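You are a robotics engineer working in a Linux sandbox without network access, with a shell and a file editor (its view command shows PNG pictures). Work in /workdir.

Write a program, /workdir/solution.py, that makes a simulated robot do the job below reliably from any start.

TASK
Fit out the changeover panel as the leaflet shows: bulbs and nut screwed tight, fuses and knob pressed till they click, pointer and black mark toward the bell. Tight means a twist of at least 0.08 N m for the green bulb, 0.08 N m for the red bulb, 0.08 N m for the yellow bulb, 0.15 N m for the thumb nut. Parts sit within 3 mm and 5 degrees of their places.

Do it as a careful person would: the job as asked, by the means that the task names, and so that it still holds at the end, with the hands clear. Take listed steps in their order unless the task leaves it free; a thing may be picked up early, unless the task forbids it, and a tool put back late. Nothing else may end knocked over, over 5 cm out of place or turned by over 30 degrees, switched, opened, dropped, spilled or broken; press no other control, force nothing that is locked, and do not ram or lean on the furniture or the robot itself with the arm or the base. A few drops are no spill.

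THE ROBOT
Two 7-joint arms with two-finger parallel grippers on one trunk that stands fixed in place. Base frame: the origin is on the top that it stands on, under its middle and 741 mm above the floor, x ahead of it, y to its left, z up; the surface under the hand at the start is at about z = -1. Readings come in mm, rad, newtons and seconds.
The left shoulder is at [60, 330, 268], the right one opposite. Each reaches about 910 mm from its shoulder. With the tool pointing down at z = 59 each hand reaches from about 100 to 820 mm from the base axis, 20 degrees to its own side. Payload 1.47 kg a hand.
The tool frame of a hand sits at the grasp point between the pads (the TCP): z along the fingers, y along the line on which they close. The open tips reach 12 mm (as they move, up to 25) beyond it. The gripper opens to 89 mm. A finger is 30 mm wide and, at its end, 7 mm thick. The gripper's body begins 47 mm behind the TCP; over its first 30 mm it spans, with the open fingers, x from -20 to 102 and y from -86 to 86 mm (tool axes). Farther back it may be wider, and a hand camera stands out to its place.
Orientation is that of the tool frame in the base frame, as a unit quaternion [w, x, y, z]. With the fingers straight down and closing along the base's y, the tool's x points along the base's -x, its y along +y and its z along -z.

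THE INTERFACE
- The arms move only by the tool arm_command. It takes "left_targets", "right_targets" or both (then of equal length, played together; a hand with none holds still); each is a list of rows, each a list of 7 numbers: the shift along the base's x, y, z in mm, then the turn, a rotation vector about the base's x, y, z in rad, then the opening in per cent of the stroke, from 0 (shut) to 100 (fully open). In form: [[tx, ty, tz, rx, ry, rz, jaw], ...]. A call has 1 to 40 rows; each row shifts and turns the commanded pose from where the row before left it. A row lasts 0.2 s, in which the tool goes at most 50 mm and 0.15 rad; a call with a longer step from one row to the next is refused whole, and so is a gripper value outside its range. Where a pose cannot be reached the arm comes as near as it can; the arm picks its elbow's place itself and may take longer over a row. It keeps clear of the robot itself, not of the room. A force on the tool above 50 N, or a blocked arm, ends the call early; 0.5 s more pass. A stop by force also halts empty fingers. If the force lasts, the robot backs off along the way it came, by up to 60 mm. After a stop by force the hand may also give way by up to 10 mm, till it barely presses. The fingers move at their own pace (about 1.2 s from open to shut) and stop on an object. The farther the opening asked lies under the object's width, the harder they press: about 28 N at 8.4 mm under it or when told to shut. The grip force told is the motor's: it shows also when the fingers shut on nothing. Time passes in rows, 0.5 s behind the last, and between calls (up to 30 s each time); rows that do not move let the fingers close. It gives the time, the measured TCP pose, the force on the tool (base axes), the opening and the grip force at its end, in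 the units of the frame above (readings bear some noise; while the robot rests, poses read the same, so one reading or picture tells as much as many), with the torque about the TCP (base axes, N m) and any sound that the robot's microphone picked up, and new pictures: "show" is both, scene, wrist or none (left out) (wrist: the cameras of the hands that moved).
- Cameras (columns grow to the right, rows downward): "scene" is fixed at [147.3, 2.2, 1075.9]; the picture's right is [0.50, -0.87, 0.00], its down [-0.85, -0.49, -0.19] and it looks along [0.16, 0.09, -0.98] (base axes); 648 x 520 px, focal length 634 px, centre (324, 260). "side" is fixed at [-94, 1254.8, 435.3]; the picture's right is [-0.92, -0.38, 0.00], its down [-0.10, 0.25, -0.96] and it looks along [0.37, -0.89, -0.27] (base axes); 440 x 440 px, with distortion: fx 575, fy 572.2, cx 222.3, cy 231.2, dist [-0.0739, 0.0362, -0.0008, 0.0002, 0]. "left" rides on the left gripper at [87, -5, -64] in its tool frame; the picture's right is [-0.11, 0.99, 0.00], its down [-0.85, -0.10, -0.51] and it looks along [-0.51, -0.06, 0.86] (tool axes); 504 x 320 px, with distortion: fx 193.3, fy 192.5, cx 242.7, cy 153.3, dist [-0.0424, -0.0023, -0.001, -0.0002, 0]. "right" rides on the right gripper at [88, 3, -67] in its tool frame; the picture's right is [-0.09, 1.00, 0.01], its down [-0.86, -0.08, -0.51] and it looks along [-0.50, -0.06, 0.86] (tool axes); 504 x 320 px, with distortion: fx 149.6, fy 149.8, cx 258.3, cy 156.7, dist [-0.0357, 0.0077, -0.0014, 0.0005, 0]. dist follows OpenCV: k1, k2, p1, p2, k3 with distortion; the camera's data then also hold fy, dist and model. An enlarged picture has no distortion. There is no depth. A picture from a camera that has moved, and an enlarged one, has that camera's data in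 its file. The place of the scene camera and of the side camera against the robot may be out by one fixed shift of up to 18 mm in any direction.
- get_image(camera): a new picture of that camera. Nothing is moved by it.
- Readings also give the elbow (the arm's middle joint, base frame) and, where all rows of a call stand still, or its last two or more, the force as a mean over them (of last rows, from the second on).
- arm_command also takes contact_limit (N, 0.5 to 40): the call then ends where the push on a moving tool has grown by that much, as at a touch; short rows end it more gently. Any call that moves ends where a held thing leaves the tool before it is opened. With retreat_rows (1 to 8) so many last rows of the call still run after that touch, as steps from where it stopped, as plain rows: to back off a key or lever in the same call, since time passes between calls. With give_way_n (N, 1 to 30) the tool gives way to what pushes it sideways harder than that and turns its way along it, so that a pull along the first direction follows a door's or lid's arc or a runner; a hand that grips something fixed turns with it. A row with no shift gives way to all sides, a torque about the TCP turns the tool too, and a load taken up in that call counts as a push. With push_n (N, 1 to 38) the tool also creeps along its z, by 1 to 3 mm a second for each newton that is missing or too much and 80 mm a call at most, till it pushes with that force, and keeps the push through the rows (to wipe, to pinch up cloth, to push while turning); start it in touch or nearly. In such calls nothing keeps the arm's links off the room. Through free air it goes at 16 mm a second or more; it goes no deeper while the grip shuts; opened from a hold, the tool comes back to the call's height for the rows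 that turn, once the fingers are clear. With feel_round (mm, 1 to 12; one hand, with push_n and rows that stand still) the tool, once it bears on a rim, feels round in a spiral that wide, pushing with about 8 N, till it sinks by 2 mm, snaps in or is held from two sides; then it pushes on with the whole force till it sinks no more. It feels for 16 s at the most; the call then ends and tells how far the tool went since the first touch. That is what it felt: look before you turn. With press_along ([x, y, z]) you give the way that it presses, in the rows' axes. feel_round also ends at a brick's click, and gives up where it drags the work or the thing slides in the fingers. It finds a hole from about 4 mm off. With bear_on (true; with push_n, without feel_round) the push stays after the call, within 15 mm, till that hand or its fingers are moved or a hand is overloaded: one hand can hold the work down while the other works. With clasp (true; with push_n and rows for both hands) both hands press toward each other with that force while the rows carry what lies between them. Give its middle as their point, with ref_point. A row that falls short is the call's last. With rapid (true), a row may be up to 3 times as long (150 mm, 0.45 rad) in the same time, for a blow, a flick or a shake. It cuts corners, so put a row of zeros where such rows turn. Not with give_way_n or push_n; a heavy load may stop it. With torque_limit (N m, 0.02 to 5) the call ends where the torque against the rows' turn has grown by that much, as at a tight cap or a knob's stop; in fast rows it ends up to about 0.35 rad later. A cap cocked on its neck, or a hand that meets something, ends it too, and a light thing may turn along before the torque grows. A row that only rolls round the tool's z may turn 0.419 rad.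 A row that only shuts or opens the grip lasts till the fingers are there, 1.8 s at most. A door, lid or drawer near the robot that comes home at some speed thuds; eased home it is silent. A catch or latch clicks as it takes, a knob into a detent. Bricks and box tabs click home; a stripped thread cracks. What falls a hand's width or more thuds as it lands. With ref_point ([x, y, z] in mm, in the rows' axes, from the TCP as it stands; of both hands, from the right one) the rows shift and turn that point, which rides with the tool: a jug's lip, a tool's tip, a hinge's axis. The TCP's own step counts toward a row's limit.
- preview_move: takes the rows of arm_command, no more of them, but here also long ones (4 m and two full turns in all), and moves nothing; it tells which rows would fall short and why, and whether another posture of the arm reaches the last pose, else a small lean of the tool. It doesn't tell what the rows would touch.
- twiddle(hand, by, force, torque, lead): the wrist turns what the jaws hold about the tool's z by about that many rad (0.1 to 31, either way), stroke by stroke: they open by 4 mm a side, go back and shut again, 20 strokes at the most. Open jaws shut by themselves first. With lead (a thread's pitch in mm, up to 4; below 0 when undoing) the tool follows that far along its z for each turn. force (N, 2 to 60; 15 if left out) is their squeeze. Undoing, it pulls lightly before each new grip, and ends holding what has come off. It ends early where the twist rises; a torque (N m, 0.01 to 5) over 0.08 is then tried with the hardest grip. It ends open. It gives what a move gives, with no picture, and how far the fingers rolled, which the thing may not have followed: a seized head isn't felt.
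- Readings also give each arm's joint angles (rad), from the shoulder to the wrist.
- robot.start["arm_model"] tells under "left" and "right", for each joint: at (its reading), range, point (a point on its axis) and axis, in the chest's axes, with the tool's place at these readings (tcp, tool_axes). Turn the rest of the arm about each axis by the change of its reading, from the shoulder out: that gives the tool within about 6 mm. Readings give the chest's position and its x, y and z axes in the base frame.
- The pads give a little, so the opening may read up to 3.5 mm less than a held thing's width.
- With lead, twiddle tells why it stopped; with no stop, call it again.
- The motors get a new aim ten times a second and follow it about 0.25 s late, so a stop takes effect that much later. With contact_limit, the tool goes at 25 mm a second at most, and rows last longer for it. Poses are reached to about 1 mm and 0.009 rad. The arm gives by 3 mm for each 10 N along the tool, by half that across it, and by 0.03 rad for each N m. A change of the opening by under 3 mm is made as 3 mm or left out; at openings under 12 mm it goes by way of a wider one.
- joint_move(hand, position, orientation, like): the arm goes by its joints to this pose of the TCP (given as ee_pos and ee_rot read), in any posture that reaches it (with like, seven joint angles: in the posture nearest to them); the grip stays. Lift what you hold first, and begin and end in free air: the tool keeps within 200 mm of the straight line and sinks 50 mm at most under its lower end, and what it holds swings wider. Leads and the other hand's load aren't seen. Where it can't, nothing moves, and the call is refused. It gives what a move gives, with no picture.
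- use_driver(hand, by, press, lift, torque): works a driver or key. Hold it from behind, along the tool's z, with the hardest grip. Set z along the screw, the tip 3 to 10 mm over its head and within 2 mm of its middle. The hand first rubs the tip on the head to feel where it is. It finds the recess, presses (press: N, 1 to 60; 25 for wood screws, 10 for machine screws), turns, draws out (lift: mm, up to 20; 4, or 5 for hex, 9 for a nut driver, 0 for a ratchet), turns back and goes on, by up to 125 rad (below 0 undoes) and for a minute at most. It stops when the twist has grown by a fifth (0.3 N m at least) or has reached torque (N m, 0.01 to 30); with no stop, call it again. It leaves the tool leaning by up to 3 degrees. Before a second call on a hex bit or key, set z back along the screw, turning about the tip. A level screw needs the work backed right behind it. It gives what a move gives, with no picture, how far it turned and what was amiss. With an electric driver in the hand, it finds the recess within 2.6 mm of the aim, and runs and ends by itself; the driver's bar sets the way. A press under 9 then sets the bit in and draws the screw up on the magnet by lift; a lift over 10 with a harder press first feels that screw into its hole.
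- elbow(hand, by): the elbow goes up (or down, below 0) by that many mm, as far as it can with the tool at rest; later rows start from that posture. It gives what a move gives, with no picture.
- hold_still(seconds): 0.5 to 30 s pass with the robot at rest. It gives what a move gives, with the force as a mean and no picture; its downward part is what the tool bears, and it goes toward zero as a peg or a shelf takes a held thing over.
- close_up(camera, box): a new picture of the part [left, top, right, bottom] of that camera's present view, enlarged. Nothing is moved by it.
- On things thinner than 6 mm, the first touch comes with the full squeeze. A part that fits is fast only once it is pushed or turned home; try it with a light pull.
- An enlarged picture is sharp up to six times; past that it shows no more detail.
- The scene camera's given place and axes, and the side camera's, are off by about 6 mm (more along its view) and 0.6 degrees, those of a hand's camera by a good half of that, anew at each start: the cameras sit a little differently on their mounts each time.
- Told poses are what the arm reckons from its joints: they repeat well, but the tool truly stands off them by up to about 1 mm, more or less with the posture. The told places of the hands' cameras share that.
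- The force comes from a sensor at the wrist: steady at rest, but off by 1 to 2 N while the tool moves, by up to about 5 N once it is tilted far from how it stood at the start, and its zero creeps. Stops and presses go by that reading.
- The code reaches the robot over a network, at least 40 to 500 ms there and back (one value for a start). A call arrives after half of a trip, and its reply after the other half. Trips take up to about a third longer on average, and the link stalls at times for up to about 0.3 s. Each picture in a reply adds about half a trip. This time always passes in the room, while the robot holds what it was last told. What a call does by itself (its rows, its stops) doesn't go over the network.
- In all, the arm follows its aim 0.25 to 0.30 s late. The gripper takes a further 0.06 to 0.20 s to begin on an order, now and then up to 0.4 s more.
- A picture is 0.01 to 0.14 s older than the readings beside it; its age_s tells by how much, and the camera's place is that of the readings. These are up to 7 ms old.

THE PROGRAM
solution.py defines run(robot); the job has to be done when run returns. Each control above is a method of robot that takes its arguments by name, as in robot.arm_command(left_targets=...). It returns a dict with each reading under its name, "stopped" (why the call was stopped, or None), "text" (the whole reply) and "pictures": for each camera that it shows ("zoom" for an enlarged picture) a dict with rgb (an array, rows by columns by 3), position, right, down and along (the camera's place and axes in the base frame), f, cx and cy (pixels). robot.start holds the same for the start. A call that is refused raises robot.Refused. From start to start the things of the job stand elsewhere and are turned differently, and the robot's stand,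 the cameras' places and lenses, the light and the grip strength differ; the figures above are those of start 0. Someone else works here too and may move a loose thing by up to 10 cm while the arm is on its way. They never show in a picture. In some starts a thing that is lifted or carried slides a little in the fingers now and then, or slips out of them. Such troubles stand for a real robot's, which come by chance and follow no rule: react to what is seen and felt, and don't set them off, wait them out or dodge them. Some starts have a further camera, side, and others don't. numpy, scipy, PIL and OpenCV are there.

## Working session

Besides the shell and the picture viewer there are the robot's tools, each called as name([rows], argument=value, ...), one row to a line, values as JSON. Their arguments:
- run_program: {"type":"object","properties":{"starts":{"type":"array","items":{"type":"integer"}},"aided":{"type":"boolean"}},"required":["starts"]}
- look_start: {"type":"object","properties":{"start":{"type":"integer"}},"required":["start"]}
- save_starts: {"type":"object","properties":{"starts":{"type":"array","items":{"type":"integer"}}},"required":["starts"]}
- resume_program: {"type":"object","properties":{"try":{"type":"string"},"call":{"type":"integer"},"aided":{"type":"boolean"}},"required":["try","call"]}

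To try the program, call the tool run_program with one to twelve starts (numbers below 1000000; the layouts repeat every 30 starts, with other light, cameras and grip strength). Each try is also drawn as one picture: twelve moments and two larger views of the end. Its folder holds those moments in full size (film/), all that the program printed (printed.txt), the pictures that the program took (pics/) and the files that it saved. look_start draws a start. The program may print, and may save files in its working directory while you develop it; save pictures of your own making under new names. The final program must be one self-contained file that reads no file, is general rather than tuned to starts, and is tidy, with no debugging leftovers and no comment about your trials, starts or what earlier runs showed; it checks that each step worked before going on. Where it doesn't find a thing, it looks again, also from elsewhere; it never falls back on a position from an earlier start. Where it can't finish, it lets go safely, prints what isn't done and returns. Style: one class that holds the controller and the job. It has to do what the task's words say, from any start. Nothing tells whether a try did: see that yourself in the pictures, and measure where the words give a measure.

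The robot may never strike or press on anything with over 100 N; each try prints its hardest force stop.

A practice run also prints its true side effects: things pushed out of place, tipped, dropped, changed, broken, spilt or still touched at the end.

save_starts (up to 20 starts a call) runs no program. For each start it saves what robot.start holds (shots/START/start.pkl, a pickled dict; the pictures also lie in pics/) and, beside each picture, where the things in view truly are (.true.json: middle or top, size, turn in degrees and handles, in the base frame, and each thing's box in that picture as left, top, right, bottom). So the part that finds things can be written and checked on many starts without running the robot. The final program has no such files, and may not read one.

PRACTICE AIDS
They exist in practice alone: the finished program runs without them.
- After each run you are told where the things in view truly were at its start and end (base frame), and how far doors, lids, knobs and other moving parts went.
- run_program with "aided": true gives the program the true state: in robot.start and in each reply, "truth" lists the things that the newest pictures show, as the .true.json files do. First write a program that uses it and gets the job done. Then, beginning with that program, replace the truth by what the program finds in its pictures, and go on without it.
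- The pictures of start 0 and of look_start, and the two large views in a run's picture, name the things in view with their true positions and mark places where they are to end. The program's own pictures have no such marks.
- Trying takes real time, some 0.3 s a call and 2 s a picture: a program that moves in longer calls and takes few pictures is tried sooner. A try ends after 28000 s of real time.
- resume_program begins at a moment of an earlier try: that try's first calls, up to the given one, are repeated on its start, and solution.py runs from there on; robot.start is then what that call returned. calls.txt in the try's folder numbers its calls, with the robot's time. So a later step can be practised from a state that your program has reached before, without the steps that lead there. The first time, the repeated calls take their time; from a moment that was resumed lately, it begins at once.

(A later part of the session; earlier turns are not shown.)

```bash
cd /workdir && cat src/f_look.py
```

```text
    # ------------------------------------------------------------ looking

    def camera(self, name):
        return self.carrier(name) @ self.mounts[name]

    def screens(self, camera):
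        solids = hand_screens(self.width(camera)) if camera in HANDS else []
        return [apply(inverse(self.mounts[camera]), solid) for solid in solids]

    def look(self, camera, points, margin=10.0):
        """An enlarged view that takes in the points and margin mm around them."""
        lens, pose = self.lenses[camera], self.camera(camera)
        size = np.array(lens["rgb"].shape[1::-1])
        local = apply(inverse(pose), np.atleast_2d(points))
        depth = np.maximum(local[:, 2:], 20.0)
        pixels = [lens["cx"], lens["cy"]] + lens["f"] * local[:, :2] / depth
        low, high = (pixels - margin * lens["f"] / depth).min(0), (pixels + margin * lens["f"] / depth).max(0)
        half = size / 2 * np.clip(((high - low) / size).max(), 1 / 6, 1)
        middle = np.clip((low + high) / 2, half, size - half)
        frame = np.rint(np.r_[middle - half, middle + half]).astype(int).tolist()
        picture = self.robot.close_up(camera=camera, box=frame)["pictures"]["zoom"]
        return make_view(picture, pose, self.screens(camera))

    def overview(self, camera):
        """A camera's whole view in fine detail, blended from nine enlarged pictures."""
        lens, zoom = self.lenses[camera], 2.6
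        size = np.array(lens["rgb"].shape[1::-1])
        whole = {"f": zoom * lens["f"], "cx": zoom * lens["cx"], "cy": zoom * lens["cy"]}
        total = 0
        for corner in itertools.product((0, 0.5, 1), repeat=2):
            low = np.array(corner) * size * (1 - 1 / zoom)
            frame = np.rint(np.r_[low, low + size / zoom]).astype(int).tolist()
            tile = self.robot.close_up(camera=camera, box=frame)["pictures"]["zoom"]
            scale = whole["f"] / tile["f"]
            offset = [whole[key] - 0.5 - scale * (tile[key] - 0.5) for key in ("cx", "cy")]
            fade = np.outer(*(np.bartlett(count + 2)[1:-1] for count in tile["rgb"].shape[:2]))
            layers = np.dstack([tile["rgb"] * fade[..., None], fade]).astype(np.float32)
            total = total + cv2.warpAffine(layers, np.c_[scale * np.eye(2), offset],
                                           tuple((zoom * size).astype(int)))
        whole["rgb"] = total[..., :3] / (total[..., 3:] + 1e-9)
        return make_view(whole, self.camera(camera), self.screens(camera))

    def viewpoints(self, hand, target, distance, tilts):
        """Tool poses from which the hand's camera faces the target, with their postures and costs."""
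        mount = self.mounts[hand]
        aim = shift(*-apply(mount, [0, -0.15 * distance, distance]))
        poses = np.array([shift(*target) @ turn(Z, yaw) @ turn(Y, tilt) @ DOWN @ aim
                          for tilt in tilts for yaw in range(0, 360, 20)])
        postures, costs = self.postures(hand, poses, STROKE)
        return poses, postures, np.where(self.hand_room(poses, STROKE, self.obstacles()) > 30, costs, np.inf)

    def views_around(self, hand, target, distance, margin, count):
        """Views of a target from a hand's camera, each from the side that differs most from those before."""
        poses, postures, costs = self.viewpoints(hand, target, distance, (-10, 15, 45))
        novelty = 1.6 - np.abs(poses[:, 2, 0] - 0.3)
        views = []
        self.set_jaws(hand, STROKE)
        for _ in range(min(count, np.isfinite(costs).sum())):
            choice = np.argmax(3 * novelty - costs - 0.1 * norm(postures - self.joints(hand)))
            eyes = (poses @ self.mounts[hand])[:, :3, 3]
            turns = np.array([norm(step_to(pose, poses[choice])[3:]) for pose in poses])
            change = np.minimum(turns, 1.6) / 2 + norm(eyes - eyes[choice]) / distance
            novelty = np.minimum(novelty, change) if views else change
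            self.travel(hand, postures[choice])
            views.append(self.look(hand, target, margin))
        return views

    def screened(self, view, subject=None):
        """The view, told that the panel and the parts, all but its subject, may stand in its way."""
        things = [(part.kind, part.pose) for part in self.parts if part is not subject]
        things += [("panel", self.fixtures["panel"])] * (subject != "panel")
        view = copy.copy(view)
        view.screens = view.screens + [hull_planes(apply(inverse(view.pose) @ pose, solid))
                                       for kind, pose in things for solid in SHAPES[kind].solids]
        return view

    def find_panel(self, view):
        """Seeks the panel all over the table's middle; gives its pose, or None."""
        spot = np.array([340, 0, self.table])
        for _, pose in search(SHAPES["panel"], stances("panel"), view, spot, 380, 4, 3):
            pose, match = fit_pose(SHAPES["panel"], pose, [view], [20, 20, 25, 0.012, 0.012, 0.1],
                                   (12, 8, 6, 4, 3, 2, 1.5, 1))
            if match > 0.62:
                return pose
        return None

    def seek_panel(self):
        """Seeks the panel from high up with the hands' cameras; gives its pose."""
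        for y, hand in itertools.product((0, 150, -150), HANDS):
            for view in self.views_around(hand, np.array([330, y, self.table]), 380, 300, 1):
                pose = self.find_panel(view)
                if pose is not None:
                    return pose
        raise RuntimeError("it is nowhere to be seen")

    def find_tall(self, kind, view, spot, extent, step):
        """Notes where a tall thing stands, if the view shows it within extent (x and y) of a spot."""
        spots = spot + np.mgrid[-extent[0]:extent[0] + 1:step, -extent[1]:extent[1] + 1:step, :1].reshape(3, -1).T
        found = [hit for one in spots for hit in search(SHAPES[kind], stances(kind), view, one, 0.7 * step, 4)]
        score, pose = max(found, key=lambda hit: hit[0])
        pose, match = fit_pose(SHAPES[kind], pose, [view], [20, 20, 0, 0, 0, 0.1], (12, 8, 6, 4, 3, 2))
        LOG("tall", kind, score, match, pose[:3, 3], heading(pose[:, 0]))
        DRAW("tall", view, (kind, pose))
        if score + match > 0.8:
            self.fixtures[kind] = pose

    def find_leaflet(self, view):
        self.find_tall("leaflet", view, np.array([630, 0, self.table]), (50, 400), 100)

    def find_clutter(self, view):
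        """Finds what stands on either side of the leaflet, with a hand's camera where the view fails."""
        leaflet = self.fixtures.get("leaflet", shift(640, 0, self.table) @ turn(Z, -90))
        for kind, hand in zip(CLUTTER, HANDS):
            spot = apply(leaflet, [-500 * self.arms[hand].side, 40, 0])
            self.find_tall(kind, view, spot, (150, 150), 50)
            if kind not in self.fixtures:
                for nearer in self.views_around(hand, spot, 420, 200, 1):
                    self.find_tall(kind, nearer, spot, (150, 150), 25)

    def calibrate(self):
        """Finds the panel's pose, the table's height and how the hands' cameras truly sit."""
        model, shots = SHAPES["panel"], []
        for hand in HANDS:
            for view in self.views_around(hand, middle_of("panel", self.fixtures["panel"]), 270, 105, 4):
                panel, match = fit_pose(model, self.fixtures["panel"], [view], [20, 20, 20, 0.01, 0.01, 0.03],
                                        (16, 16, 12, 12, 8, 6, 4, 3, 2, 1.5, 1))
                LOG("calib", hand, match, panel[:3, 3])
                if match > 0.6:
                    self.fixtures["panel"] = panel
                    shots.append((hand, view.pose @ inverse(self.mounts[hand]), view))
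        if any(sum(shot[0] == hand for shot in shots) < 2 for hand in HANDS):
            raise RuntimeError("the hands' cameras do not find the panel")
        panel = self.fixtures["panel"]
        panel = shift(*panel[:3, 3]) @ turn(Z, heading(panel[:, 0]))

        def unpack(steps):
            steps = steps.reshape(-1, 6)
            mounts = {hand: nudged(self.mounts[hand], step) for hand, step in zip(HANDS, steps[1:])}
            return nudged(panel, steps[0]), mounts, steps[3:]

        def sightings(steps):
            pose, mounts, play = unpack(steps)
            return [(model, inverse(nudged(tool, step) @ mounts[hand]) @ pose, view)
                    for (hand, tool, view), step in zip(shots, play)]

        spread = [8, 8, 8, 0, 0, 0.02] + ([4] * 3 + [0.008] * 3) * 2 + ([0.3] * 3 + [0.001] * 3) * len(shots)
        steps, matches = adjust(sightings, spread, (8, 6, 4, 3, 2, 1.5, 1, 1, 0.7))
        LOG("calibrated", steps.reshape(-1, 6) * [1, 1, 1, 1e3, 1e3, 1e3], np.array(matches))
        if np.mean(matches) < 0.6:
            raise RuntimeError("the views of the panel disagree")
        self.fixtures["panel"], mounts, _ = unpack(steps)
        self.table = self.fixtures["panel"][2, 3]
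        self.mounts.update(mounts)
```

```bash
cd /workdir && cat src/g_plan.py
```

```text
    # ------------------------------------------------------------ keeping track of things

    def missing(self):
        """Kind and colour of each thing whose whereabouts are unknown."""
        wanted = [(place.kind, place.colour) for place in SEATS] + [(kind, None) for kind in BLOCKS]
        for part in self.parts:
            wanted.remove((part.kind, part.colour))
        return wanted

    def loose(self, place):
        return [part for part in self.parts
                if (part.kind, part.colour) == (place.kind, place.colour) and part.seat is None]

    def seated(self, place):
        return [part for part in self.parts if part.seat is place]

    def lacks(self, place):
        return not self.loose(place) + self.seated(place)

    def forget(self, part):
        self.parts = [other for other in self.parts if other is not part]
        self.last_seen = middle_of(part.kind, part.pose)

    def move_panel(self, pose):
        for part in self.parts:
            if part.seat is not None:
                part.pose = pose @ inverse(self.fixtures["panel"]) @ part.pose
        self.fixtures["panel"] = pose

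    def take_note(self, things):
        """Adds those of the things that are missing and stand where nothing else does."""
        for thing in things:
            if ((thing.kind, thing.colour) in self.missing()
                    and gaps(self.obstacles(), middle_of(thing.kind, thing.pose)) > 4):
                LOG("found", thing.kind, thing.colour, thing.worth, middle_of(thing.kind, thing.pose))
                self.parts.append(thing)

    def take_stock(self, view, spots, radius):
        """Takes note of the missing things that the view shows around the spots; gives the doubtful ones."""
        for count in (3, 12):
            found = [thing for kind in sorted({kind for kind, _ in self.missing()}) for spot in spots
                     for thing in detect(kind, view, np.r_[spot[:2], self.table], radius, count, self.obstacles())]
            found.sort(key=worth_of, reverse=True)
            self.take_note(thing for thing in found if thing.worth > 1.1)
        return [thing for thing in found if 0.6 < thing.worth <= 1.1]

    def changes(self, view):
        """Spots where the scene differs from how it first looked, and no known part accounts for that."""
        kernel = np.ones((7, 7), np.uint8)
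        excess = np.maximum(view.tone - cv2.dilate(self.backdrop.tone, kernel),
                            cv2.erode(self.backdrop.tone, kernel) - view.tone)
        changed = (excess.max(2) > 0.1).astype(np.float32)
        for kind, pose in self.backdrop.things + [(part.kind, part.pose) for part in self.parts]:
            if kind in GRIPS:
                ring = cv2.convexHull(pixels_of(view, apply(pose, SHAPES[kind].points)).astype(np.int32))
                cv2.fillConvexPoly(changed, ring, 0)
                cv2.polylines(changed, [ring], True, 0, 16)
        spots = np.stack(np.meshgrid(np.arange(-60, 760, 5), np.arange(-760, 760, 5), self.table + 20), -1)[:, :, 0]
        weight = sample(cv2.GaussianBlur(changed, (0, 0), 12), pixels_of(view, spots))
        peaks = (weight == ndimage.maximum_filter(weight, 15)) & (weight > 0.12)
        spots, weight = spots[peaks], weight[peaks]
        if self.last_seen is not None:
            weight /= 1 + (norm((spots - self.last_seen)[:, :2]) / 200) ** 2
        return [spot for spot in spots[np.argsort(-weight)[:20]] if self.in_sight(view, spot[None])]

    def in_sight(self, view, points):
        """Which points the view takes in, with no arm and nothing tall before them."""
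        eye = view.pose[:3, 3]
        local = apply(inverse(view.pose), points)
        clear = in_picture(view, project(view, local), 20) & ~behind(view.screens, np.zeros(3), local, -3.0)
        rays = points[:, None] + np.linspace(0.02, 0.75, 30)[:, None] * (eye - points)[:, None]
        clear &= gaps(self.tall(), rays).min(1) > 15
        for hand in HANDS:
            centres, radii, _ = self.arm_balls(hand, self.joints(hand), STROKE)
            for centre, radius in zip(centres[0], radii):
                if norm(centre - eye) > 200:
                    clear &= norm(rays - centre).min(1) > radius + 25
        return clear

    def survey(self, view=None):
        """Finds the panel and the loose things anew with the scene camera; hidden ones are kept in mind."""
        if view is None:
            self.park()
            view = self.overview("scene")
            panel = self.find_panel(view)
            if panel is not None and norm(step_to(panel, self.fixtures["panel"]) * [1, 1, 0, 0, 0, 150]) > 3:
                self.move_panel(shift(*panel[:2, 3], self.table) @ turn(Z, heading(panel[:, 0])))
        before = [part for part in self.parts if part.seat is None]
        self.parts = [part for part in self.parts if part.seat is not None]
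        self.take_note(part for part in before
                       if fit_pose(SHAPES[part.kind], part.pose, [view], [2, 2, 0, 0, 0, 0], (3, 2, 1))[1] > 0.72)
        self.doubtful = self.take_stock(view, list(itertools.product((130, 480), (-540, -180, 180, 540))), 190)
        self.take_note(part for part in before if not self.in_sight(view, part.pose[None, :3, 3]))
        spots = np.array([(x, y, self.table + 10) for x in range(-40, 621, 30) for y in range(-630, 631, 30)])
        self.unsearched = spots[gaps(self.tall(), spots) > 15]
        self.in_shadow = ~self.in_sight(view, self.unsearched)
        view.things = [(part.kind, part.pose) for part in self.parts]
        self.backdrop = self.backdrop or view
        self.leads = self.changes(view)[:3]
        LOG("leads", np.array(self.leads).round().tolist(), self.missing())
        DRAW("survey", view, *[(part.kind, part.pose) for part in self.parts])

    def examine(self, place, spot):
        """Looks at a spot from three sides, and takes note of the place's part if it rests there in any way."""
        home = self.fixtures["panel"] @ place.poses[0]
        core = apply(home, [0, 0, 3])
        obstacles = [one for one in self.obstacles() if gaps([one], np.array([core, core + 9 * Z])).min() > 0]
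        heights = [0]
        if gaps(obstacles, np.r_[spot[:2], self.table + 15]) < 30:
            heights.append(BOARD_TOP)
        if norm((spot - core)[:2]) < 40:
            heights.append(place.poses[0][2, 3] + place.rest)
        floors = [np.r_[spot[:2], self.table + height] for height in heights]
        target = floors[-1] + 10 * Z
        hand = max(HANDS, key=lambda hand: np.exp(-self.viewpoints(hand, target, 210, (-10, 15, 45))[2]).sum())
        views = [self.screened(view) for view in self.views_around(hand, target, 210, 55, 3)]
        part = locate(place.kind, place.colour, views, floors, obstacles) if views else None
        [DRAW(f"examine{k}", view, *[(part.kind, part.pose)] * bool(part)) for k, view in enumerate(views) if part]
        if part is None or part.worth < 0.5 + 0.2 / len(views):
            return
        LOG("examined", part.kind, part.worth, middle_of(part.kind, part.pose), tilt_of(part.pose))
        part.is_examined = True
        self.parts.append(part)
        offset = (part.pose - home)[:3, 3]
        if (norm(offset[:2]) < 2.5 and offset[2] < place.rest + 3
                and skew(part.kind, part.pose, self.home_of(place, part.pose)) < 4 + place.rest):
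            part.seat = place

    def seek(self, place):
        """Seeks a place's part with the hands' cameras: where the scene camera hints at it, then all over."""
        hints = [middle_of(part.kind, part.pose) for part in self.doubtful
                 if (part.kind, part.colour) == (place.kind, place.colour)]
        spots = self.leads + hints[:2] + [self.last_seen] * (self.last_seen is not None)
        for k, spot in enumerate(spots):
            if self.lacks(place) and all(norm((spot - other)[:2]) > 20 for other in spots[:k]):
                LOG("examine", spot)
                self.examine(place, spot)
        for _ in range(12):
            if self.lacks(place) and len(self.unsearched):
                self.search_on(place)
        if self.lacks(place):
            raise RuntimeError("it is nowhere to be seen")

    def search_on(self, place):
        """Looks with a hand's camera at the likeliest stretch of the table that is still unsearched."""
        spots = self.unsearched
        odds = (0.05 + self.in_shadow) * np.exp(-norm((spots[:, :2] - [300, 0]) / [260, 500]) ** 4)
        if self.last_seen is not None:
            odds += np.exp(-(norm(spots[:, :2] - self.last_seen[:2]) / 120) ** 2)
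        spot = spots[np.argmax(np.exp(-(norm(spots[:, None] - spots) / 100) ** 2) @ odds)]
        choices = [(cost + abs(pose[2, 0] - 0.35), hand, posture) for hand in HANDS for distance in (250, 320)
                   for pose, posture, cost in zip(*self.viewpoints(hand, spot, distance, (-20, 0, 20, 45)))]
        cost, hand, posture = min(choices, key=lambda choice: choice[0])
        done = norm(spots - spot) < (45 if cost < np.inf else 100)
        LOG("search", spot, hand, cost, self.missing())
        if cost < np.inf:
            self.travel(hand, posture)
            self.set_jaws(hand, STROKE)
            view = self.look(hand, spot, 130)
            hints = [part for part in self.take_stock(view, [spot], 150)
                     if (part.kind, part.colour) == (place.kind, place.colour)]
            DRAW("search", view, *[(part.kind, part.pose) for part in self.parts])
            done |= self.in_sight(view, spots) & (np.abs(spots - spot).max(1) < 140)
            if hints and self.lacks(place):
                self.examine(place, middle_of(place.kind, hints[0].pose))
        self.unsearched, self.in_shadow = spots[~done], self.in_shadow[~done]

    # ------------------------------------------------------------ planning a carry

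    def tip_room(self, poses, opening, obstacles):
        """How far the fingers' ends stay from the obstacles at each pose."""
        balls = hand_balls(opening)
        balls = balls[balls[:, 3] < 7]
        return (gaps(obstacles, carried(poses, balls), 15) - balls[:, 3]).min(1)

    def body_cost(self, poses, opening, obstacles):
        """Grows as the hand behind its fingertips comes near to things, on its way down to each pose."""
        balls = hand_balls(opening)
        balls = balls[balls[:, 3] > 7]
        centres = np.concatenate([carried(above(poses, lift), balls) for lift in (0, HOVER / 2, HOVER)], 1)
        room = (np.minimum(gaps(obstacles, centres), centres[..., 2] - self.table) - np.tile(balls[:, 3], 3)).min(1)
        return np.where(room > 2, np.exp(-np.abs(room) / 8), np.inf)

    def best_pinch(self, way, attitude, ends, obstacles):
        """Cost, opening and tool pose of the best pinch in one attitude, for a grip's frame at both its ends."""
        poses, costs = pinches(way, attitude)
        corners = box(30, way.width + 14, *[tip_reach(way.width)] * 2)
        clear = np.all([carried(end @ poses, corners)[..., 2].min(1) > self.table + 1.5 for end in ends], 0)
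        poses, costs, best = poses[clear], costs[clear], (np.inf, None, None)
        for gap in (9, 5, 2.5) if clear.any() else ():
            opening = min(way.width + 2 * gap, STROKE)
            room = np.min([self.tip_room(ends[0] @ poses, opening, obstacles),
                           self.tip_room(ends[0] @ poses, way.width, obstacles),
                           self.tip_room(ends[1] @ poses, way.width + 4, obstacles)], 0)
            total = costs + np.where(room > 1, 2 * np.exp(-room / 2), np.inf) + 2 * np.exp(-gap / 2)
            if beside_foot(ends[0]):
                total += guard_cost(ends[0] @ poses, opening) / 2
            if total.min() < best[0]:
                best = total.min(), opening, poses[total.argmin()]
            if best[0] < costs.min() + 0.2:
                break
        return best

    def holds(self, kind, start, goal, obstacles):
        """For each attitude of the hand that suits both poses of a part, the best pinch."""
        found = []
        stride = 5 if degrees_between(start[2, :3], goal[2, :3]) > 30 or beside_foot(start) else 15
        for way in GRIPS[kind]:
            for tilt, frame in itertools.product(range(-180, 180, stride), way.frames):
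                attitude = turn(Y, tilt) @ DOWN
                ends = np.array([start, goal]) @ frame
                leans = np.degrees(np.arccos(np.clip(-(ends @ attitude)[:, 2, 2], -1, 1)))
                if leans.max() > 66 or np.abs(ends[:, 2, 1]).max() > 0.4:
                    continue
                cost, opening, pose = self.best_pinch(way, attitude, ends, obstacles)
                if cost < np.inf:
                    cost += np.square(leans / 80).sum() + 3 * np.abs(ends[:, 2, 1]).sum()
                    found.append(SimpleNamespace(pose=frame @ pose, width=way.width, opening=opening, cost=cost))
        return found

    def reach_costs(self, hand, holds, poses, obstacles):
        """What it costs to have each hold (rows) on a part at each of its poses (columns)."""
        tools = np.array([poses @ hold.pose for hold in holds])
        costs = np.array([self.body_cost(row, hold.opening, obstacles) for hold, row in zip(holds, tools)])
        openings = np.array([[hold.opening] for hold in holds])
        for opening in np.unique(openings):
            free = (costs < np.inf) & (openings == opening)
            if free.any():
                costs[free] += self.postures(hand, tools[free], opening, HOVER)[1]
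        return costs

    def carries(self, part, starts, goals):
        """For each goal pose, the best hand and hold that take the part there from one of the starts."""
        obstacles = self.obstacles([part])
        holds = self.holds(part.kind, starts[0], goals[0], obstacles)
        best = [SimpleNamespace(part=part, goal=goal, cost=np.inf, is_last=False) for goal in goals]
        for hand in HANDS if holds else ():
            taking = self.reach_costs(hand, holds, starts, obstacles).min(1) + [hold.cost for hold in holds]
            order = [k for k in np.argsort(taking)[:max(10, 60 // len(goals))] if taking[k] < np.inf]
            if order:
                costs = taking[order, None] + self.reach_costs(hand, [holds[k] for k in order], goals, obstacles)
                for carry, column in zip(best, costs.T):
                    if column.min() < carry.cost:
                        carry.cost, carry.hand, carry.hold = column.min(), hand, holds[order[column.argmin()]]
        return best

    def free_spots(self, part):
        """Roomy spots that are easy to reach, near the part, and amid things, so surely on the table."""
        spots = np.array([(x, y, self.table) for x in range(150, 561, 20) for y in range(-620, 621, 20)])
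        things = [*self.backdrop.things, *self.fixtures.items()]
        bounds = hull_planes(np.vstack([apply(pose, SHAPES[kind].points) for kind, pose in things])[:, :2])
        spots = spots[(spots[:, :2] @ bounds[:, :2].T + bounds[:, 2]).max(1) < 0]
        room = gaps(self.obstacles([part]), spots + 5 * Z, 90)
        reach = np.min([np.abs(norm((spots - arm.shoulder)[:, :2]) - 420) for arm in self.arms.values()], 0)
        merit = room - 0.15 * reach - 0.1 * norm(spots - part.pose[:3, 3])
        merit[room < min(55, room.max())] = -np.inf
        chosen = []
        while len(chosen) < 6 and merit.max() > -np.inf:
            chosen.append(spots[merit.argmax()])
            merit[norm(spots - chosen[-1]) < 130] = -np.inf
        return chosen

    def staging(self, part, goals):
        """The best carry of a part to a free spot of the table, from where it is easily taken to a goal."""
        stops = np.array([shift(*spot) @ pose for spot in self.free_spots(part)
                          for pose in lying(part.kind, stances(part.kind)[0], range(0, 360, 30))])
        firsts = self.carries(part, part.pose[None], stops)
        for first, second in zip(firsts, self.carries(part, goals[::1 + len(goals) // 20], stops)):
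            first.cost = 0.5 * first.cost + second.cost + 0.7 + norm((first.goal - part.pose)[:3, 3]) / 600
        return min(firsts, key=cost_of)

    def tipping(self, part):
        """The carry that leaves a fallen part leaning least, so that it comes to rest more upright."""
        spots = self.free_spots(part)[:3]
        for tilt, height in ((20, 0), (45, 0), (55, 40 * (part.kind == "gong")), (90, 0)):
            stops = [np.array([shift(*spot) @ raised(pose, height) for spot in spots
                               for pose in lying(part.kind, turn(axis, tilt), range(0, 360, 30))])
                     for axis in (X, Y, -X, -Y)]
            best = min((carry for goals in stops for carry in self.carries(part, part.pose[None], goals)), key=cost_of)
            if best.cost < np.inf:
                break
        return best

    def plan(self, place):
        """The next carry for a place: of a part right there, or first to a handier pose on the table."""
        goals = self.fixtures["panel"] @ place.poses
        parts = self.loose(place)
        best = min((carry for part in parts for carry in self.carries(part, part.pose[None], goals)), key=cost_of)
        best.is_last = True
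        if place.kind in MARKED and tilt_of(best.part.pose) > 45:
            best.cost = np.inf
        if best.cost > (3.5 if place.kind == "fuse" else 2.5):
            best = min([best, *(self.staging(part, goals) for part in parts)], key=cost_of)
        if best.cost == np.inf:
            best = self.tipping(parts[0])
        if best.cost == np.inf:
            raise RuntimeError("no hand can take it where it lies")
        return best
```

```bash
cd /workdir && cat src/h_work.py; cat dev/dbg.py dev/main.py
```

```text
    # ------------------------------------------------------------ carrying

    def view_of(self, camera, kind, pose):
        return self.look(camera, apply(pose, SHAPES[kind].points), 12)

    def refit(self, part, views):
        """Refines the pose of a loose part; raises where it does not lie about as it was thought to."""
        model, slips = SHAPES[part.kind], [0 * Z] + ([] if views[1:] else list(lathe((9, 0), sides=6)))
        pose, _ = max((fit_pose(model, shift(*slip) @ part.pose, views, [3, 3, 0.7, 0.008, 0.008, 0.05], FINE)
                       for slip in slips), key=lambda fit: fit[1] - 0.004 * norm((fit[0] - part.pose)[:3, 3]))
        _, match = fit_pose(model, pose, views[-1:], [1, 1, 1, 0, 0, 0], FINE[2:])
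        askew, better = fit_pose(model, pose, views[-1:], [3, 3, 2, 0.2, 0.2, 0.1], (3, 3, *FINE[1:]))
        LOG("refit", part.kind, match, step_to(part.pose, pose) * [1, 1, 1, 57, 57, 57], better, skew(part.kind, askew, pose))
        DRAW("refit", views[-1], (part.kind, pose))
        is_askew = better > match + 0.1 and skew(part.kind, askew, pose) > 6
        if match < 0.45 or is_askew or is_mistaken(part, pose, views[-1]):
            self.forget(part)
            raise RuntimeError("it does not lie as it was thought to")
        part.pose = pose

    def pick(self, part, hand, hold):
        self.set_jaws(hand, hold.opening)
        self.hover(hand, part.pose @ hold.pose)
        views = [self.view_of(hand, part.kind, part.pose)]
        self.refit(part, views)
        self.glide(hand, above(part.pose @ hold.pose, 40))
        if not self.glide(hand, part.pose @ hold.pose, contact_limit=5):
            raise RuntimeError("the fingers met something on their way down")
        self.refit(part, [*views, self.view_of(hand, part.kind, part.pose)])
        self.glide(hand, part.pose @ hold.pose)
        self.set_jaws(hand, hold.width - 9)
        LOG("gripped", self.width(hand), hold.width, self.state[hand + "_finger_force"], self.force(hand))
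        if not -3.5 < self.width(hand) - hold.width < 1.5:
            raise RuntimeError("the fingers did not shut on it squarely")
        # The pads centre the part and square it up, so only its play along them is left.
        play = step_to(np.eye(4), inverse(part.pose @ hold.pose) @ self.tool(hand)) * [1, 0, 1, 0, 1, 0]
        part.in_hand = inverse(hold.pose @ nudged(np.eye(4), play))
        part.taken_at, part.width = self.tool(hand), self.width(hand)
        self.held[hand] = part
        self.lift(hand, HOVER)
        self.check_hold(hand)

    def is_holding(self, hand):
        """Whether a part is still between the fingers; one that has left them is forgotten."""
        part = self.held[hand]
        if part is not None and self.width(hand) < part.width - 5:
            part.pose, self.held[hand] = self.tool(hand), None
            self.forget(part)
        return self.held[hand] is not None

    def check_hold(self, hand):
        """Looks how the part sits in the fingers now; along the line of sight only a clear slide shows."""
        if not self.is_holding(hand):
            raise RuntimeError("it slipped out of the fingers")
        part, tool = self.held[hand], self.tool(hand)
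        model, believed = SHAPES[part.kind], tool @ part.in_hand
        sight = tool @ turn(Y, heading((middle_of(part.kind, part.in_hand) - self.mounts[hand][:3, 3])[[2, 0]]))
        view = self.view_of(hand, part.kind, believed)

        def slide(pose):
            moved = (middle_of(part.kind, pose) - middle_of(part.kind, believed)) @ sight[:3, :3]
            return np.hypot(norm(moved / [1.2, 9, 3.6]), skew(part.kind, pose, believed) / 4)

        pose, match = fit_pose(model, believed, [view], [0.5, 0.3, 0, 0.004, 0.01, 0.004], (1.5, 1, 0.7, 0.5), sight)
        LOG("hold", part.kind, match, step_to(part.in_hand, inverse(tool) @ pose) * [1, 1, 1, 57, 57, 57], self.width(hand))
        if match < 0.8:
            starts = [tool @ shift(x, 0, z) @ turn(Y, tilt) @ part.in_hand
                      for x in (-4, 0, 4) for z in (-4, 0, 4, 8) for tilt in (-10, 0, 10)]
            slid = max((fit_pose(model, start, [view], [3, 0.3, 3, 0.01, 0.15, 0.01], FINE, tool) for start in starts),
                       key=lambda fit: fit[1] - 0.015 * slide(fit[0]))
            LOG("slid?", slid[1], slide(slid[0]), step_to(part.in_hand, inverse(tool) @ slid[0]) * [1, 1, 1, 57, 57, 57], tool[2, :3])
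            if slid[1] > match + 0.05 and (slide(slid[0]) > 1 or match < 0.55):
                pose, match = slid
                LOG("SLID", part.kind, match, step_to(part.in_hand, inverse(tool) @ pose) * [1, 1, 1, 57, 57, 57], self.width(hand))
        DRAW("hold", view, (part.kind, pose))
        if match < 0.45:
            raise RuntimeError("it has slid too far in the fingers")
        part.pose, part.in_hand = pose, inverse(tool) @ pose

    def let_go(self, hand):
        """Opens the fingers a little and lifts the hand clear."""
        if self.is_holding(hand):
            part, self.held[hand] = self.held[hand], None
            part.pose = self.tool(hand) @ part.in_hand
        self.set_jaws(hand, self.width(hand) + 9)
        self.lift(hand, HOVER)

    def set_down(self, hand, tool):
        """Lowers the held part till it rests, with the tool at about the given pose, and lets it go."""
        self.glide(hand, above(tool, 30), contact_limit=5)
        self.glide(hand, above(tool, -8), 5, contact_limit=3)
        self.let_go(hand)

    # ------------------------------------------------------------ fitting

    def sight_panel(self, hand, place):
        """Refines the panel's pose from a look around one of its places."""
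        spot = (self.fixtures["panel"] @ place.poses[0])[:3, 3]
        view = self.screened(self.look(hand, spot, 80), "panel")
        pose, match = fit_pose(SHAPES["panel"], self.fixtures["panel"], [view], [3, 3, 0.5, 0.002, 0.002, 0.02],
                               (6, *FINE))
        LOG("panel", match, apply(pose @ inverse(self.fixtures["panel"]), spot) - spot, step_to(self.fixtures["panel"], pose)[3:] * 57)
        DRAW("panel", view, ("panel", pose))
        if match < 0.55:
            raise RuntimeError("the panel no longer lies where it did")
        spot = (pose @ place.poses[0])[:3, 3]
        self.move_panel(shift(*spot[:2], self.table) @ turn(Z, heading(pose[:, 0])) @ shift(*-place.poses[0][:2, 3], 0))

    def insert(self, hand, place, rough_goal):
        """Lowers the held part into its place till it rests there, and lets it go."""
        part = self.held[hand]
        self.glide(hand, raised(rough_goal @ inverse(part.in_hand), place.rim + 14))
        for feel in (0, 2, 4):
            self.check_hold(hand)
            self.sight_panel(hand, place)
            goal = self.home_of(place, rough_goal)
            self.glide(hand, raised(goal @ inverse(part.in_hand), place.rim + 3))
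            unloaded = self.force(hand)
            self.sounds = part.sounds = []
            for options in [{}, {"feel_round": feel}][:1 + bool(feel)]:
                self.push(hand, place.push, unloaded, 6 + int(place.rim / 2), **options)
                height = (self.tool(hand) @ part.in_hand - goal)[2, 3]
                LOG("sunk", place.name, step_to(np.eye(4), inverse(goal) @ self.tool(hand) @ part.in_hand) * [1, 1, 1, 57, 57, 57])
                if self.is_holding(hand) and height < place.rest + min(4, (place.rim - place.rest) / 2):
                    part.seat = place
                    if place.clicks:
                        self.click_home(hand, part, unloaded)
                    self.push(hand, 2, unloaded, 4)
                    self.let_go(hand)
                    return
            self.lift(hand, place.rim + 12 - height, 10)
        raise RuntimeError("it does not go into its place")

    def home_of(self, place, pose):
        """Of the poses in which a part fits a place, the one that is turned least from the given one."""
        return min(self.fixtures["panel"] @ place.poses, key=lambda home: norm(step_to(home, pose)[3:]))

    def click_home(self, hand, part, unloaded):
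        """Bears down a little harder each time till the part clicks, then eases off."""
        for force in range(14, part.seat.clicks + 2 * min(self.setbacks, 2) + 1, 2):
            if has_clicked(part):
                break
            self.push(hand, force, unloaded, 5)
        for force in (*range(force - 8, 4, -6), 4):
            self.push(hand, force, unloaded, 3)
        part.is_fast = has_clicked(part)

    def come_over(self, place, height):
        """Brings a hand over a place, upright; gives it and its pose with the TCP height above the place."""
        poses = np.array([self.fixtures["panel"] @ place.poses[0] @ shift(0, 0, height) @ turn(Z, yaw) @ DOWN
                          for yaw in (ANY_WAY if place.lead else range(0, 360, 90))])
        crowding = self.body_cost(poses, STROKE / 2, self.obstacles())
        choices = []
        for hand in HANDS:
            postures, costs = self.postures(hand, poses, STROKE, HOVER)
            costs += crowding + 0.15 * norm(postures - self.joints(hand)) + 0.5 * bool(place.lead) * np.abs(postures[:, 6])
            choices.append(SimpleNamespace(cost=costs.min(), hand=hand, pose=poses[costs.argmin()]))
        best = min(choices, key=cost_of)
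        self.set_jaws(best.hand, 60)
        self.hover(best.hand, best.pose)
        on_panel = inverse(self.fixtures["panel"]) @ best.pose
        self.sight_panel(best.hand, place)
        return best.hand, self.fixtures["panel"] @ on_panel

    def inspect(self, hand, part, height):
        """Looks whether a part sits squarely in its place, height mm above home; raises if not."""
        goal = raised(self.home_of(part.seat, part.pose), height)
        view = self.screened(self.view_of(hand, part.kind, goal), part)
        part.pose, match = fit_pose(SHAPES[part.kind], goal, [view], [0.7, 0.7, 1.5, 0.02, 0.02, 0.1], FINE, goal)
        LOG("inspect", part.seat.name, match, step_to(np.eye(4), inverse(goal) @ part.pose) * [1, 1, 1, 57, 57, 57])
        DRAW("inspect", view, (part.kind, part.pose))
        is_off = norm((part.pose - goal)[:3, 3]) > 3 + height or skew(part.kind, part.pose, goal) > 5 + height
        if match < 0.45 or is_off or is_mistaken(part, part.pose, view):
            if not part.is_fast:
                self.forget(part)
            raise RuntimeError("it does not sit squarely in its place")

    def press(self, hand, part, home):
        """Presses a part that rests in its place with shut fingers till it clicks."""
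        self.set_jaws(hand, 0)
        self.glide(hand, raised(home, part.seat.rim + 5))
        unloaded = self.force(hand)
        self.push(hand, 6, unloaded, 12)
        LOG("touch", (self.tool(hand) - home)[2, 3])
        self.click_home(hand, part, unloaded)
        LOG("pressed", (self.tool(hand) - home)[2, 3])
        self.glide(hand, raised(home, HOVER))
        self.set_jaws(hand, 60)

    def screw(self, hand, part, home):
        """Takes a part that rests in its place from above and turns it till it is tight."""
        place = part.seat
        self.set_jaws(hand, GRIPS[part.kind][0].width + 14)
        self.glide(hand, raised(home, 45))
        if not self.glide(hand, raised(home, place.rest), contact_limit=5):
            raise RuntimeError("the fingers met something on their way down")
        for _ in range(4):
            self.record(hand, self.robot.twiddle(hand=hand, by=31, torque=place.torque, lead=place.lead), None)
            if self.state["stopped"]:
                break
        part.is_fast = "rose to the torque" in self.state["stopped"]
        LOG("screwed", (self.tool(hand) - home)[2, 3])
        self.lift(hand, HOVER)

    def fasten(self, part, hand=None):
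        """Screws or presses home a part that rests in its place, and looks whether it sits there well."""
        place, way = part.seat, GRIPS[part.kind][0]
        is_due = (place.lead or place.clicks) and not part.is_fast
        if is_due or hand is None:
            hand, home = self.come_over(place, way.face[:, 2].min() + tip_reach(way.width) if place.lead
                                        else SHAPES[part.kind].points[:, 2].max() + tip_reach(0))
        if is_due:
            self.inspect(hand, part, place.rest)
            (self.screw if place.lead else self.press)(hand, part, home)
            if not part.is_fast:
                raise RuntimeError("it did not come tight" if place.lead else "it did not click home")
        self.inspect(hand, part, 0.0)

    # ------------------------------------------------------------ the job

    def attempt(self, place):
        """Finds the part for a place, carries it there and fastens it."""
        if self.setbacks:
            self.survey()
        for _ in range(8):
            self.seek(place)
            if self.seated(place):
                return self.fasten(*self.seated(place))
            carry = self.plan(place)
            part, hand = carry.part, carry.hand
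            LOG("PLAN", place.name, hand, carry.is_last, carry.cost, carry.hold.width, carry.hold.opening, degrees_between((part.pose @ carry.hold.pose)[:3, 2], -Z), part.pose[:3, 3], tilt_of(part.pose), carry.goal[:3, 3], tilt_of(carry.goal))
            if self.setbacks and not part.is_examined:
                self.examine_anew(place, part)
                continue
            self.pick(part, hand, carry.hold)
            self.hover(hand, carry.goal @ carry.hold.pose)
            if carry.is_last:
                self.insert(hand, place, carry.goal)
                return self.fasten(part, hand)
            self.check_hold(hand)
            self.set_down(hand, carry.goal @ inverse(part.in_hand))
            part.pose = carry.goal
            if degrees_between(part.pose[2, :3], stances(part.kind)[0][2, :3]) > 5:
                self.examine_anew(place, part)
        raise RuntimeError("it does not come to lie handily")

    def examine_anew(self, place, part):
        self.forget(part)
        self.examine(place, self.last_seen)

    def recover(self):
        """Puts down what a hand still holds, where it was taken if it can, and lifts the hands off the work."""
        for hand in HANDS:
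            if self.is_holding(hand):
                self.lift(hand, 40)
                with contextlib.suppress(RuntimeError, self.robot.Refused):
                    self.hover(hand, self.held[hand].taken_at)
            if self.is_holding(hand):
                lowest = apply(self.aims[hand], self.load_balls(hand)[:, :3])[:, 2].min()
                self.set_down(hand, raised(self.aims[hand], self.table - lowest))
            elif self.hand_room(self.tool(hand)[None], self.width(hand), self.obstacles()) < 30:
                self.let_go(hand)

    def persist(self, name, step, *arguments):
        """Takes a step, and after each setback lets go and takes it again; says whether it worked."""
        self.last_seen, self.leads, self.failed_at = None, [], []
        for self.setbacks in range(TRIES):
            try:
                SAVE(self)
                if self.setbacks:
                    self.recover()
                step(*arguments)
                return True
            except (RuntimeError, ValueError, self.robot.Refused) as setback:
                print(f"{name}: {setback}")
                self.failed_at += self.bound_for
                LOG("SETBACK", name, setback, traceback.format_exc() if isinstance(setback, ValueError) else "")
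        return False

    def prepare(self):
        """Finds the panel, learns how the cameras sit, and takes stock of the table."""
        self.park()
        view = self.overview("scene")
        self.find_leaflet(view)
        seen = self.find_panel(view)
        self.fixtures["panel"] = self.seek_panel() if seen is None else seen
        self.calibrate()
        if seen is not None:
            self.mounts["scene"] = view.pose = self.fixtures["panel"] @ inverse(seen) @ view.pose
        self.find_leaflet(view)
        self.find_clutter(view)
        self.survey(view)

    def review(self):
        """With the hands clear, looks over the finished panel, and closely at any part that is in doubt."""
        self.park()
        view = self.view_of("scene", "panel", self.fixtures["panel"])
        for part in (part for place in SEATS for part in self.seated(place)):
            part.is_fast = True
            _, match = fit_pose(SHAPES[part.kind], self.home_of(part.seat, part.pose), [self.screened(view, part)],
                                [1.5, 1.5, 0, 0, 0, 0], FINE[1:])
            LOG("review", part.seat.name, match)
            if match < 0.5:
                self.fasten(part)

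    def withdraw(self):
        self.recover()
        self.park()

    def work(self):
        """Takes the job's steps in order till one fails, ends with the hands clear and tells what is left."""
        steps = [("finding the panel", self.prepare), *((place.name, self.attempt, place) for place in SEATS),
                 ("the final check", self.review)]
        while steps and self.persist(*steps[0]):
            del steps[0]
        self.persist("clearing the hands", self.withdraw)
        print("Not done: " + ", ".join(step[0] for step in steps) if steps else "The panel is fitted out.")


def run(robot):
    Fitter(robot).work()

import pickle,time,traceback
from PIL import Image
np.set_printoptions(precision=2,suppress=True,linewidth=220)
_LOG=open('log.txt','w'); _F=[None]
def LOG(*a):
    t=_F[0].state['time'] if _F[0] else 0
    print(f'[{t:.0f} c{_N[0]}]',*[f'{x:.2f}' if isinstance(x,(float,np.floating)) else x for x in a],file=_LOG,flush=True)
_N=[0]; KEEP=True
def extra(r): return [re.sub(r': the force on the tool changed by as much as was asked; the commanded pose now lies on the row.s line, as far along as the tool got','',l) for l in r['text'].split('\n') if not l.startswith(('left_','right_','chest','time')) and 'joints allow' not in l and 'stops so far' not in l]
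class Spy:
    def __init__(s,r): s._r=r; s.start=r.start; s.Refused=r.Refused
    def __getattr__(s,n):
        fn=getattr(s._r,n)
        def call(**k):
            if time.time()-_T0>CAP_REAL or (_F[0] and _F[0].state['time']>CAP_SIM): raise Cap()
            _N[0]+=1
            try: r=fn(**k)
            except s.Refused as e: _N[0]-=1; LOG('REFUSED',n,str(e)[:300]); raise
            if n not in('close_up','get_image','preview_move'):
                h=k.get('hand') or ('left' if 'left_targets' in k else 'right')
                o={a:b for a,b in k.items() if a not in('hand','left_targets','right_targets','position','orientation','like','press_along')}
                if extra(r) or o: LOG('   >',n,h,o,r[h+'_ee_pos'],'F',r[h+'_force'],'T',r[h+'_ft_torque'],'w',r[h+'_grip_width'],r[h+'_finger_force'],extra(r))
            return r
        return call
def tpose(t):
    k={'porcelain fuse':'fuse','switch cover':'cover','bell gong':'gong','pointer knob':'knob','thumb nut':'nut','changeover panel':'panel'}.get(t['name'],'bulb' if t['name'].endswith('bulb') else t['name'])
    return k,np.array(t['centre'])
def DRAW(name,view,*things):
    im=cv2.resize(view.rgb.astype(np.uint8),None,fx=1.5,fy=1.5,interpolation=cv2.INTER_CUBIC)
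    for kind,pose in things:
        for p in outline(SHAPES[kind],inverse(view.pose)@pose,view,5).pixels: cv2.circle(im,tuple(int(round(16*(1.5*a+.25))) for a in p),10,(255,0,255),-1,cv2.LINE_AA,4)
    Image.fromarray(im).save(f'v{_N[0]:04d}_{name}.jpg',quality=85)
    if KEEP: pickle.dump((view.rgb.astype(np.uint8),view.pose,view.f,view.centre,view.screens,things),open(f'w{_N[0]:04d}_{name}.pkl','wb'))
def SAVE(f):
    pickle.dump({k:v for k,v in vars(f).items() if k not in('robot','state','prepare','attempt','backdrop','travel')},open(f'st{_N[0]}.pkl','wb')); LOG('SAVED',_N[0])
def LOAD(robot,fn):
    f=Fitter.__new__(Fitter); vars(f).update(pickle.load(open(fn,'rb'))); f.robot=Spy(robot); f.state=robot.start; _F[0]=f; _N[0]=int(re.findall(r'st(\d+)\.pkl',fn)[0]); return f
import threading,os
CAP_REAL,CAP_SIM,DROP=3000,2400,0
_T0=time.time()
def _kill(): LOG('WATCHDOG'); os._exit(0)
_W=threading.Timer(CAP_REAL+120,_kill); _W.daemon=True; _W.start()
class Cap(BaseException): pass
def dropper(f,prob):
    rng=np.random.default_rng(int(f.lenses['scene']['rgb'].sum())); done=set(); travel=f.travel; fit=f.attempt; cur=[None]
    def fit2(pl): cur[0]=id(pl); return fit(pl)
    def travel2(h,goal):
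        if f.held[h] is not None and cur[0] not in done:
            done.add(cur[0])
            if rng.random()<prob:
                R=f.route(h,goal); k=rng.integers(len(R))
                for q in R[:k]: f.swing(h,f.joints(h),q)
                a=f.joints(h); f.swing(h,a,a+rng.uniform(.1,.95)*(R[k]-a))
                d=(tool_poses(f.arms[h],R[k])[0]-f.tool(h))[:3,3]; d=d/norm(d)*min(20,norm(d)/3); d[2]=max(d[2],0)
                f.jaws[h]=STROKE; LOG('DROP',f.held[h].kind,f.tool(h)[:3,3]); f.rows(h,[np.r_[d,0,0,0]]*3+[np.zeros(6)]*4); f.set_jaws(h,0); f.lift(h,10)
                raise RuntimeError('test drop')
        return travel(h,goal)
    f.travel=travel2; f.attempt=fit2
def run(robot):
    t0=time.time(); c0=time.process_time()
    try:
        if robot.start['time']>1:
            fn=open('/workdir/dev/resume.txt').read().strip(); f=LOAD(robot,fn)
            for p in f.parts:
                if p.seat: p.seat=[s for s in SEATS if np.allclose(s.poses[0],p.seat.poses[0])][0]
            import glob
            rgb,pose,ff,c,sc,th=pickle.load(open(sorted(glob.glob(os.path.dirname(fn)+'/w*survey.pkl'))[0],'rb')); f.backdrop=make_view(dict(rgb=rgb,f=ff,cx=c[0]+.5,cy=c[1]+.5),pose); f.backdrop.things=list(th)
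            DRAW('survey',f.backdrop,*th)
            f.prepare=lambda:None; fit=f.attempt; done=[id(p.seat) for p in f.parts]; f.attempt=lambda pl:id(pl) in done or fit(pl)
        else: f=Fitter(Spy(robot)); _F[0]=f
        if DROP: dropper(f,DROP)
        f.work()
    except (Exception,Cap): LOG(traceback.format_exc()); print('CRASH',traceback.format_exc().strip().split('\n')[-1])
    LOG('END real',time.time()-t0,'cpu',time.process_time()-c0,os.getcwd())
```

```bash
cd /workdir && head -30 runs/031_start12/log.txt | cut -c1-220; ls runs/031_start12 | head -30; cat dev/lib.py
```

```text
[0 c0] SAVED 0
[13 c14] tall leaflet 0.50 0.64 [603.02 -81.52   1.  ] -84.41
[41 c28] calib left 0.31 [ 302.07 -112.22   -6.76]
[41 c28] calib left 0.28 [ 294.77 -112.84  -25.19]
[41 c28] calib left 0.43 [ 299.81 -117.06   -9.5 ]
[41 c28] calib left 0.38 [ 306.39 -116.13   -9.26]
[70 c45] calib right 0.36 [ 302.61 -118.4    -4.24]
[70 c45] calib right 0.24 [ 296.22 -119.72  -20.91]
[70 c45] calib right 0.43 [ 304.84 -133.43   -5.61]
[70 c45] calib right 0.40 [ 303.48 -118.48   -5.01]
[70 c45] SETBACK finding the panel the hands' cameras do not find the panel 
[70 c45] SAVED 45
[79 c57] tall leaflet 0.50 0.64 [603.03 -81.51   1.  ] -84.41
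[107 c71] calib left 0.32 [ 302.21 -112.49   -6.34]
[107 c71] calib left 0.32 [ 278.12 -114.02  -44.42]
[107 c71] calib left 0.44 [ 299.75 -117.14   -9.67]
[107 c71] calib left 0.37 [ 306.51 -116.18   -8.8 ]
[136 c88] calib right 0.35 [ 302.8  -118.25   -4.29]
[136 c88] calib right 0.23 [ 296.23 -119.84  -20.43]
[136 c88] calib right 0.43 [ 305.06 -133.87   -5.57]
[136 c88] calib right 0.40 [ 303.68 -118.68   -4.8 ]
[136 c88] SETBACK finding the panel the hands' cameras do not find the panel 
[136 c88] SAVED 88
[145 c100] tall leaflet 0.50 0.64 [603.03 -81.51   1.  ] -84.41
[173 c114] calib left 0.31 [ 302.17 -112.53   -6.15]
[173 c114] calib left 0.30 [ 280.   -111.94  -43.83]
[173 c114] calib left 0.44 [ 299.52 -117.42   -9.83]
[173 c114] calib left 0.37 [ 306.26 -116.35   -9.1 ]
[202 c131] calib right 0.35 [ 302.43 -118.52   -4.43]
[202 c131] calib right 0.23 [ 297.06 -119.82  -19.77]
calls.txt
film
film.png
log.txt
pics
printed.txt
solution.py
st0.pkl
st131.pkl
st174.pkl
st217.pkl
st260.pkl
st303.pkl
st346.pkl
st45.pkl
st88.pkl
v0014_tall.jpg
v0057_tall.jpg
v0100_tall.jpg
v0143_tall.jpg
v0186_tall.jpg
v0229_tall.jpg
v0272_tall.jpg
v0315_tall.jpg
w0014_tall.pkl
w0057_tall.pkl
w0100_tall.pkl
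w0143_tall.pkl
w0186_tall.pkl
w0229_tall.pkl
import traceback,glob,pickle,json,time,sys
from PIL import Image
_src=''.join(open(_f).read() for _f in sorted(glob.glob('/workdir/src/*.py'))); open('/tmp/all.py','w').write(_src); exec(compile(_src,'/tmp/all.py','exec'))
np.set_printoptions(precision=2,suppress=True,linewidth=200)
def shot(s): return pickle.load(open(f'/workdir/shots/{s}/start.pkl','rb'))
def truth(s):
    T={}
    for f in glob.glob(f'/workdir/shots/{s}/pics/*.true.json'):
        for t in json.load(open(f))['things']: T[(t['name'],tuple(t['centre']))]=t
    return list(T.values())
def dots(im,px,col=(255,0,255),k=1,r=12):
    for p in px: cv2.circle(im,tuple(int(round(16*(k*a+(k-1)/2))) for a in p),r,col,-1,cv2.LINE_AA,4)
    return im
def montage(ims,cols,out):
    ims=list(ims)
    while len(ims)%cols: ims.append(np.zeros_like(ims[0]))
    Image.fromarray(np.vstack([np.hstack(ims[i:i+cols]) for i in range(0,len(ims),cols)])).save(out)
def LOG(*a): print(*a)
KN={'porcelain fuse':'fuse','switch cover':'cover','bell gong':'gong','pointer knob':'knob','thumb nut':'nut','green bulb':'bulb','red bulb':'bulb','yellow bulb':'bulb','bulb block':'bulb block','grooved block':'grooved block'}
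def world(s):
    "an offline Fitter that knows the truth of start s"
    f=Fitter(SimpleNamespace(start=shot(s))); T=truth(s)
    tp=[t for t in T if 'panel' in t['name']][0]; f.table=tz=tp['foot_top_z'][0]
    f.fixtures['panel']=shift(*tp['centre'][:2],tz)@turn(Z,tp['yaw'])
    for t in T:
        at=shift(*t['centre'][:2],tz); k=KN.get(t['name'])
        if 'leaf' in t['name']: f.fixtures['leaflet']=at@turn(Z,t['yaw'])@shift(0,-20,0)
        if 'glass' in t['name']: f.fixtures['tea glass']=at
        if k:
            p=at@lying(k,turn(Y,-t['tilt']),[t['yaw']+180])[0] if k in('fuse','bulb') else at@turn(Z,t['yaw'])
            f.parts.append(new_part(k,t['name'].split()[0] if k=='bulb' else None,p,1))
    f.backdrop=SimpleNamespace(things=[(p.kind,p.pose) for p in f.parts]); f.fixtures.setdefault('tin',f.fixtures['leaflet']@shift(490,50,0)); f.fixtures.setdefault('tea glass',f.fixtures['leaflet']@shift(-490,50,0))
    return f
def wview(fn):
    rgb,pose,f,c,sc,th=pickle.load(open(fn,'rb')); v=make_view(dict(rgb=rgb,f=f,cx=c[0]+.5,cy=c[1]+.5),pose); v.screens=sc; v.own_screens=min(5,len(sc)); return v,th
def drawn(v,*things,k=1.5):
    im=cv2.resize(v.rgb.astype(np.uint8),None,fx=k,fy=k,interpolation=cv2.INTER_CUBIC)
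    for kind,pose in things: dots(im,outline(SHAPES[kind] if isinstance(kind,str) else kind,inverse(v.pose)@pose,v,5).pixels,k=k,r=10)
    return im
def DRAW(*a): pass
def saved(run,n):
    s=int(run.split('start')[1]); f=Fitter(SimpleNamespace(start=shot(s%20 if s%30>19 else s%30))); vars(f).update(pickle.load(open(f'/workdir/runs/{run}/st{n}.pkl','rb')))
    f.backdrop=SimpleNamespace(things=wview(sorted(glob.glob(f'/workdir/runs/{run}/w*survey.pkl'))[0])[1])
    f.state=dict(f.state); f.state['right_joint angles']=f.state['left_joint angles']=PARKED
    for p in f.parts:
        if p.seat: p.seat=[s for s in SEATS if np.allclose(s.poses[0],p.seat.poses[0])][0]
    return f
def scatter(x,y,c=None,title='',size=(480,360)):
    W,H=size; im=np.full((H,W,3),255,np.uint8); x=np.asarray(x,float); y=np.asarray(y,float)
    def sc(v,a,b,V): return a+(b-a)*(v-V.min())/(np.ptp(V)+1e-9)
    for V,ax in ((x,0),(y,1)):
        st=10**np.floor(np.log10(np.ptp(V)/2.5+1e-9)); st*=[1,2,5][int(np.searchsorted([8,16],np.ptp(V)/st))]
        for t in np.arange(np.ceil(V.min()/st)*st,V.max(),st):
            p=int(sc(t,40,W-10,V) if ax==0 else sc(t,H-20,20,V))
            cv2.line(im,*(((p,20),(p,H-20)) if ax==0 else ((40,p),(W-10,p))),(220,220,220)); cv2.putText(im,f'{t:g}',(p-10,H-5) if ax==0 else (2,p+4),0,.4,(0,0,0))
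    col=np.zeros((len(x),3)) if c is None else cv2.applyColorMap(sc(np.asarray(c,float),0,255,np.asarray(c,float)).astype(np.uint8)[:,None],cv2.COLORMAP_JET)[:,0,::-1]
    for a,b,k in zip(sc(x,40,W-10,x),sc(y,H-20,20,y),col): cv2.circle(im,(int(a),int(b)),3,tuple(map(int,k)),-1)
    cv2.putText(im,title,(45,14),0,.45,(0,0,0)); return im
```

View /workdir/runs/031_start12/v0014_tall.jpg

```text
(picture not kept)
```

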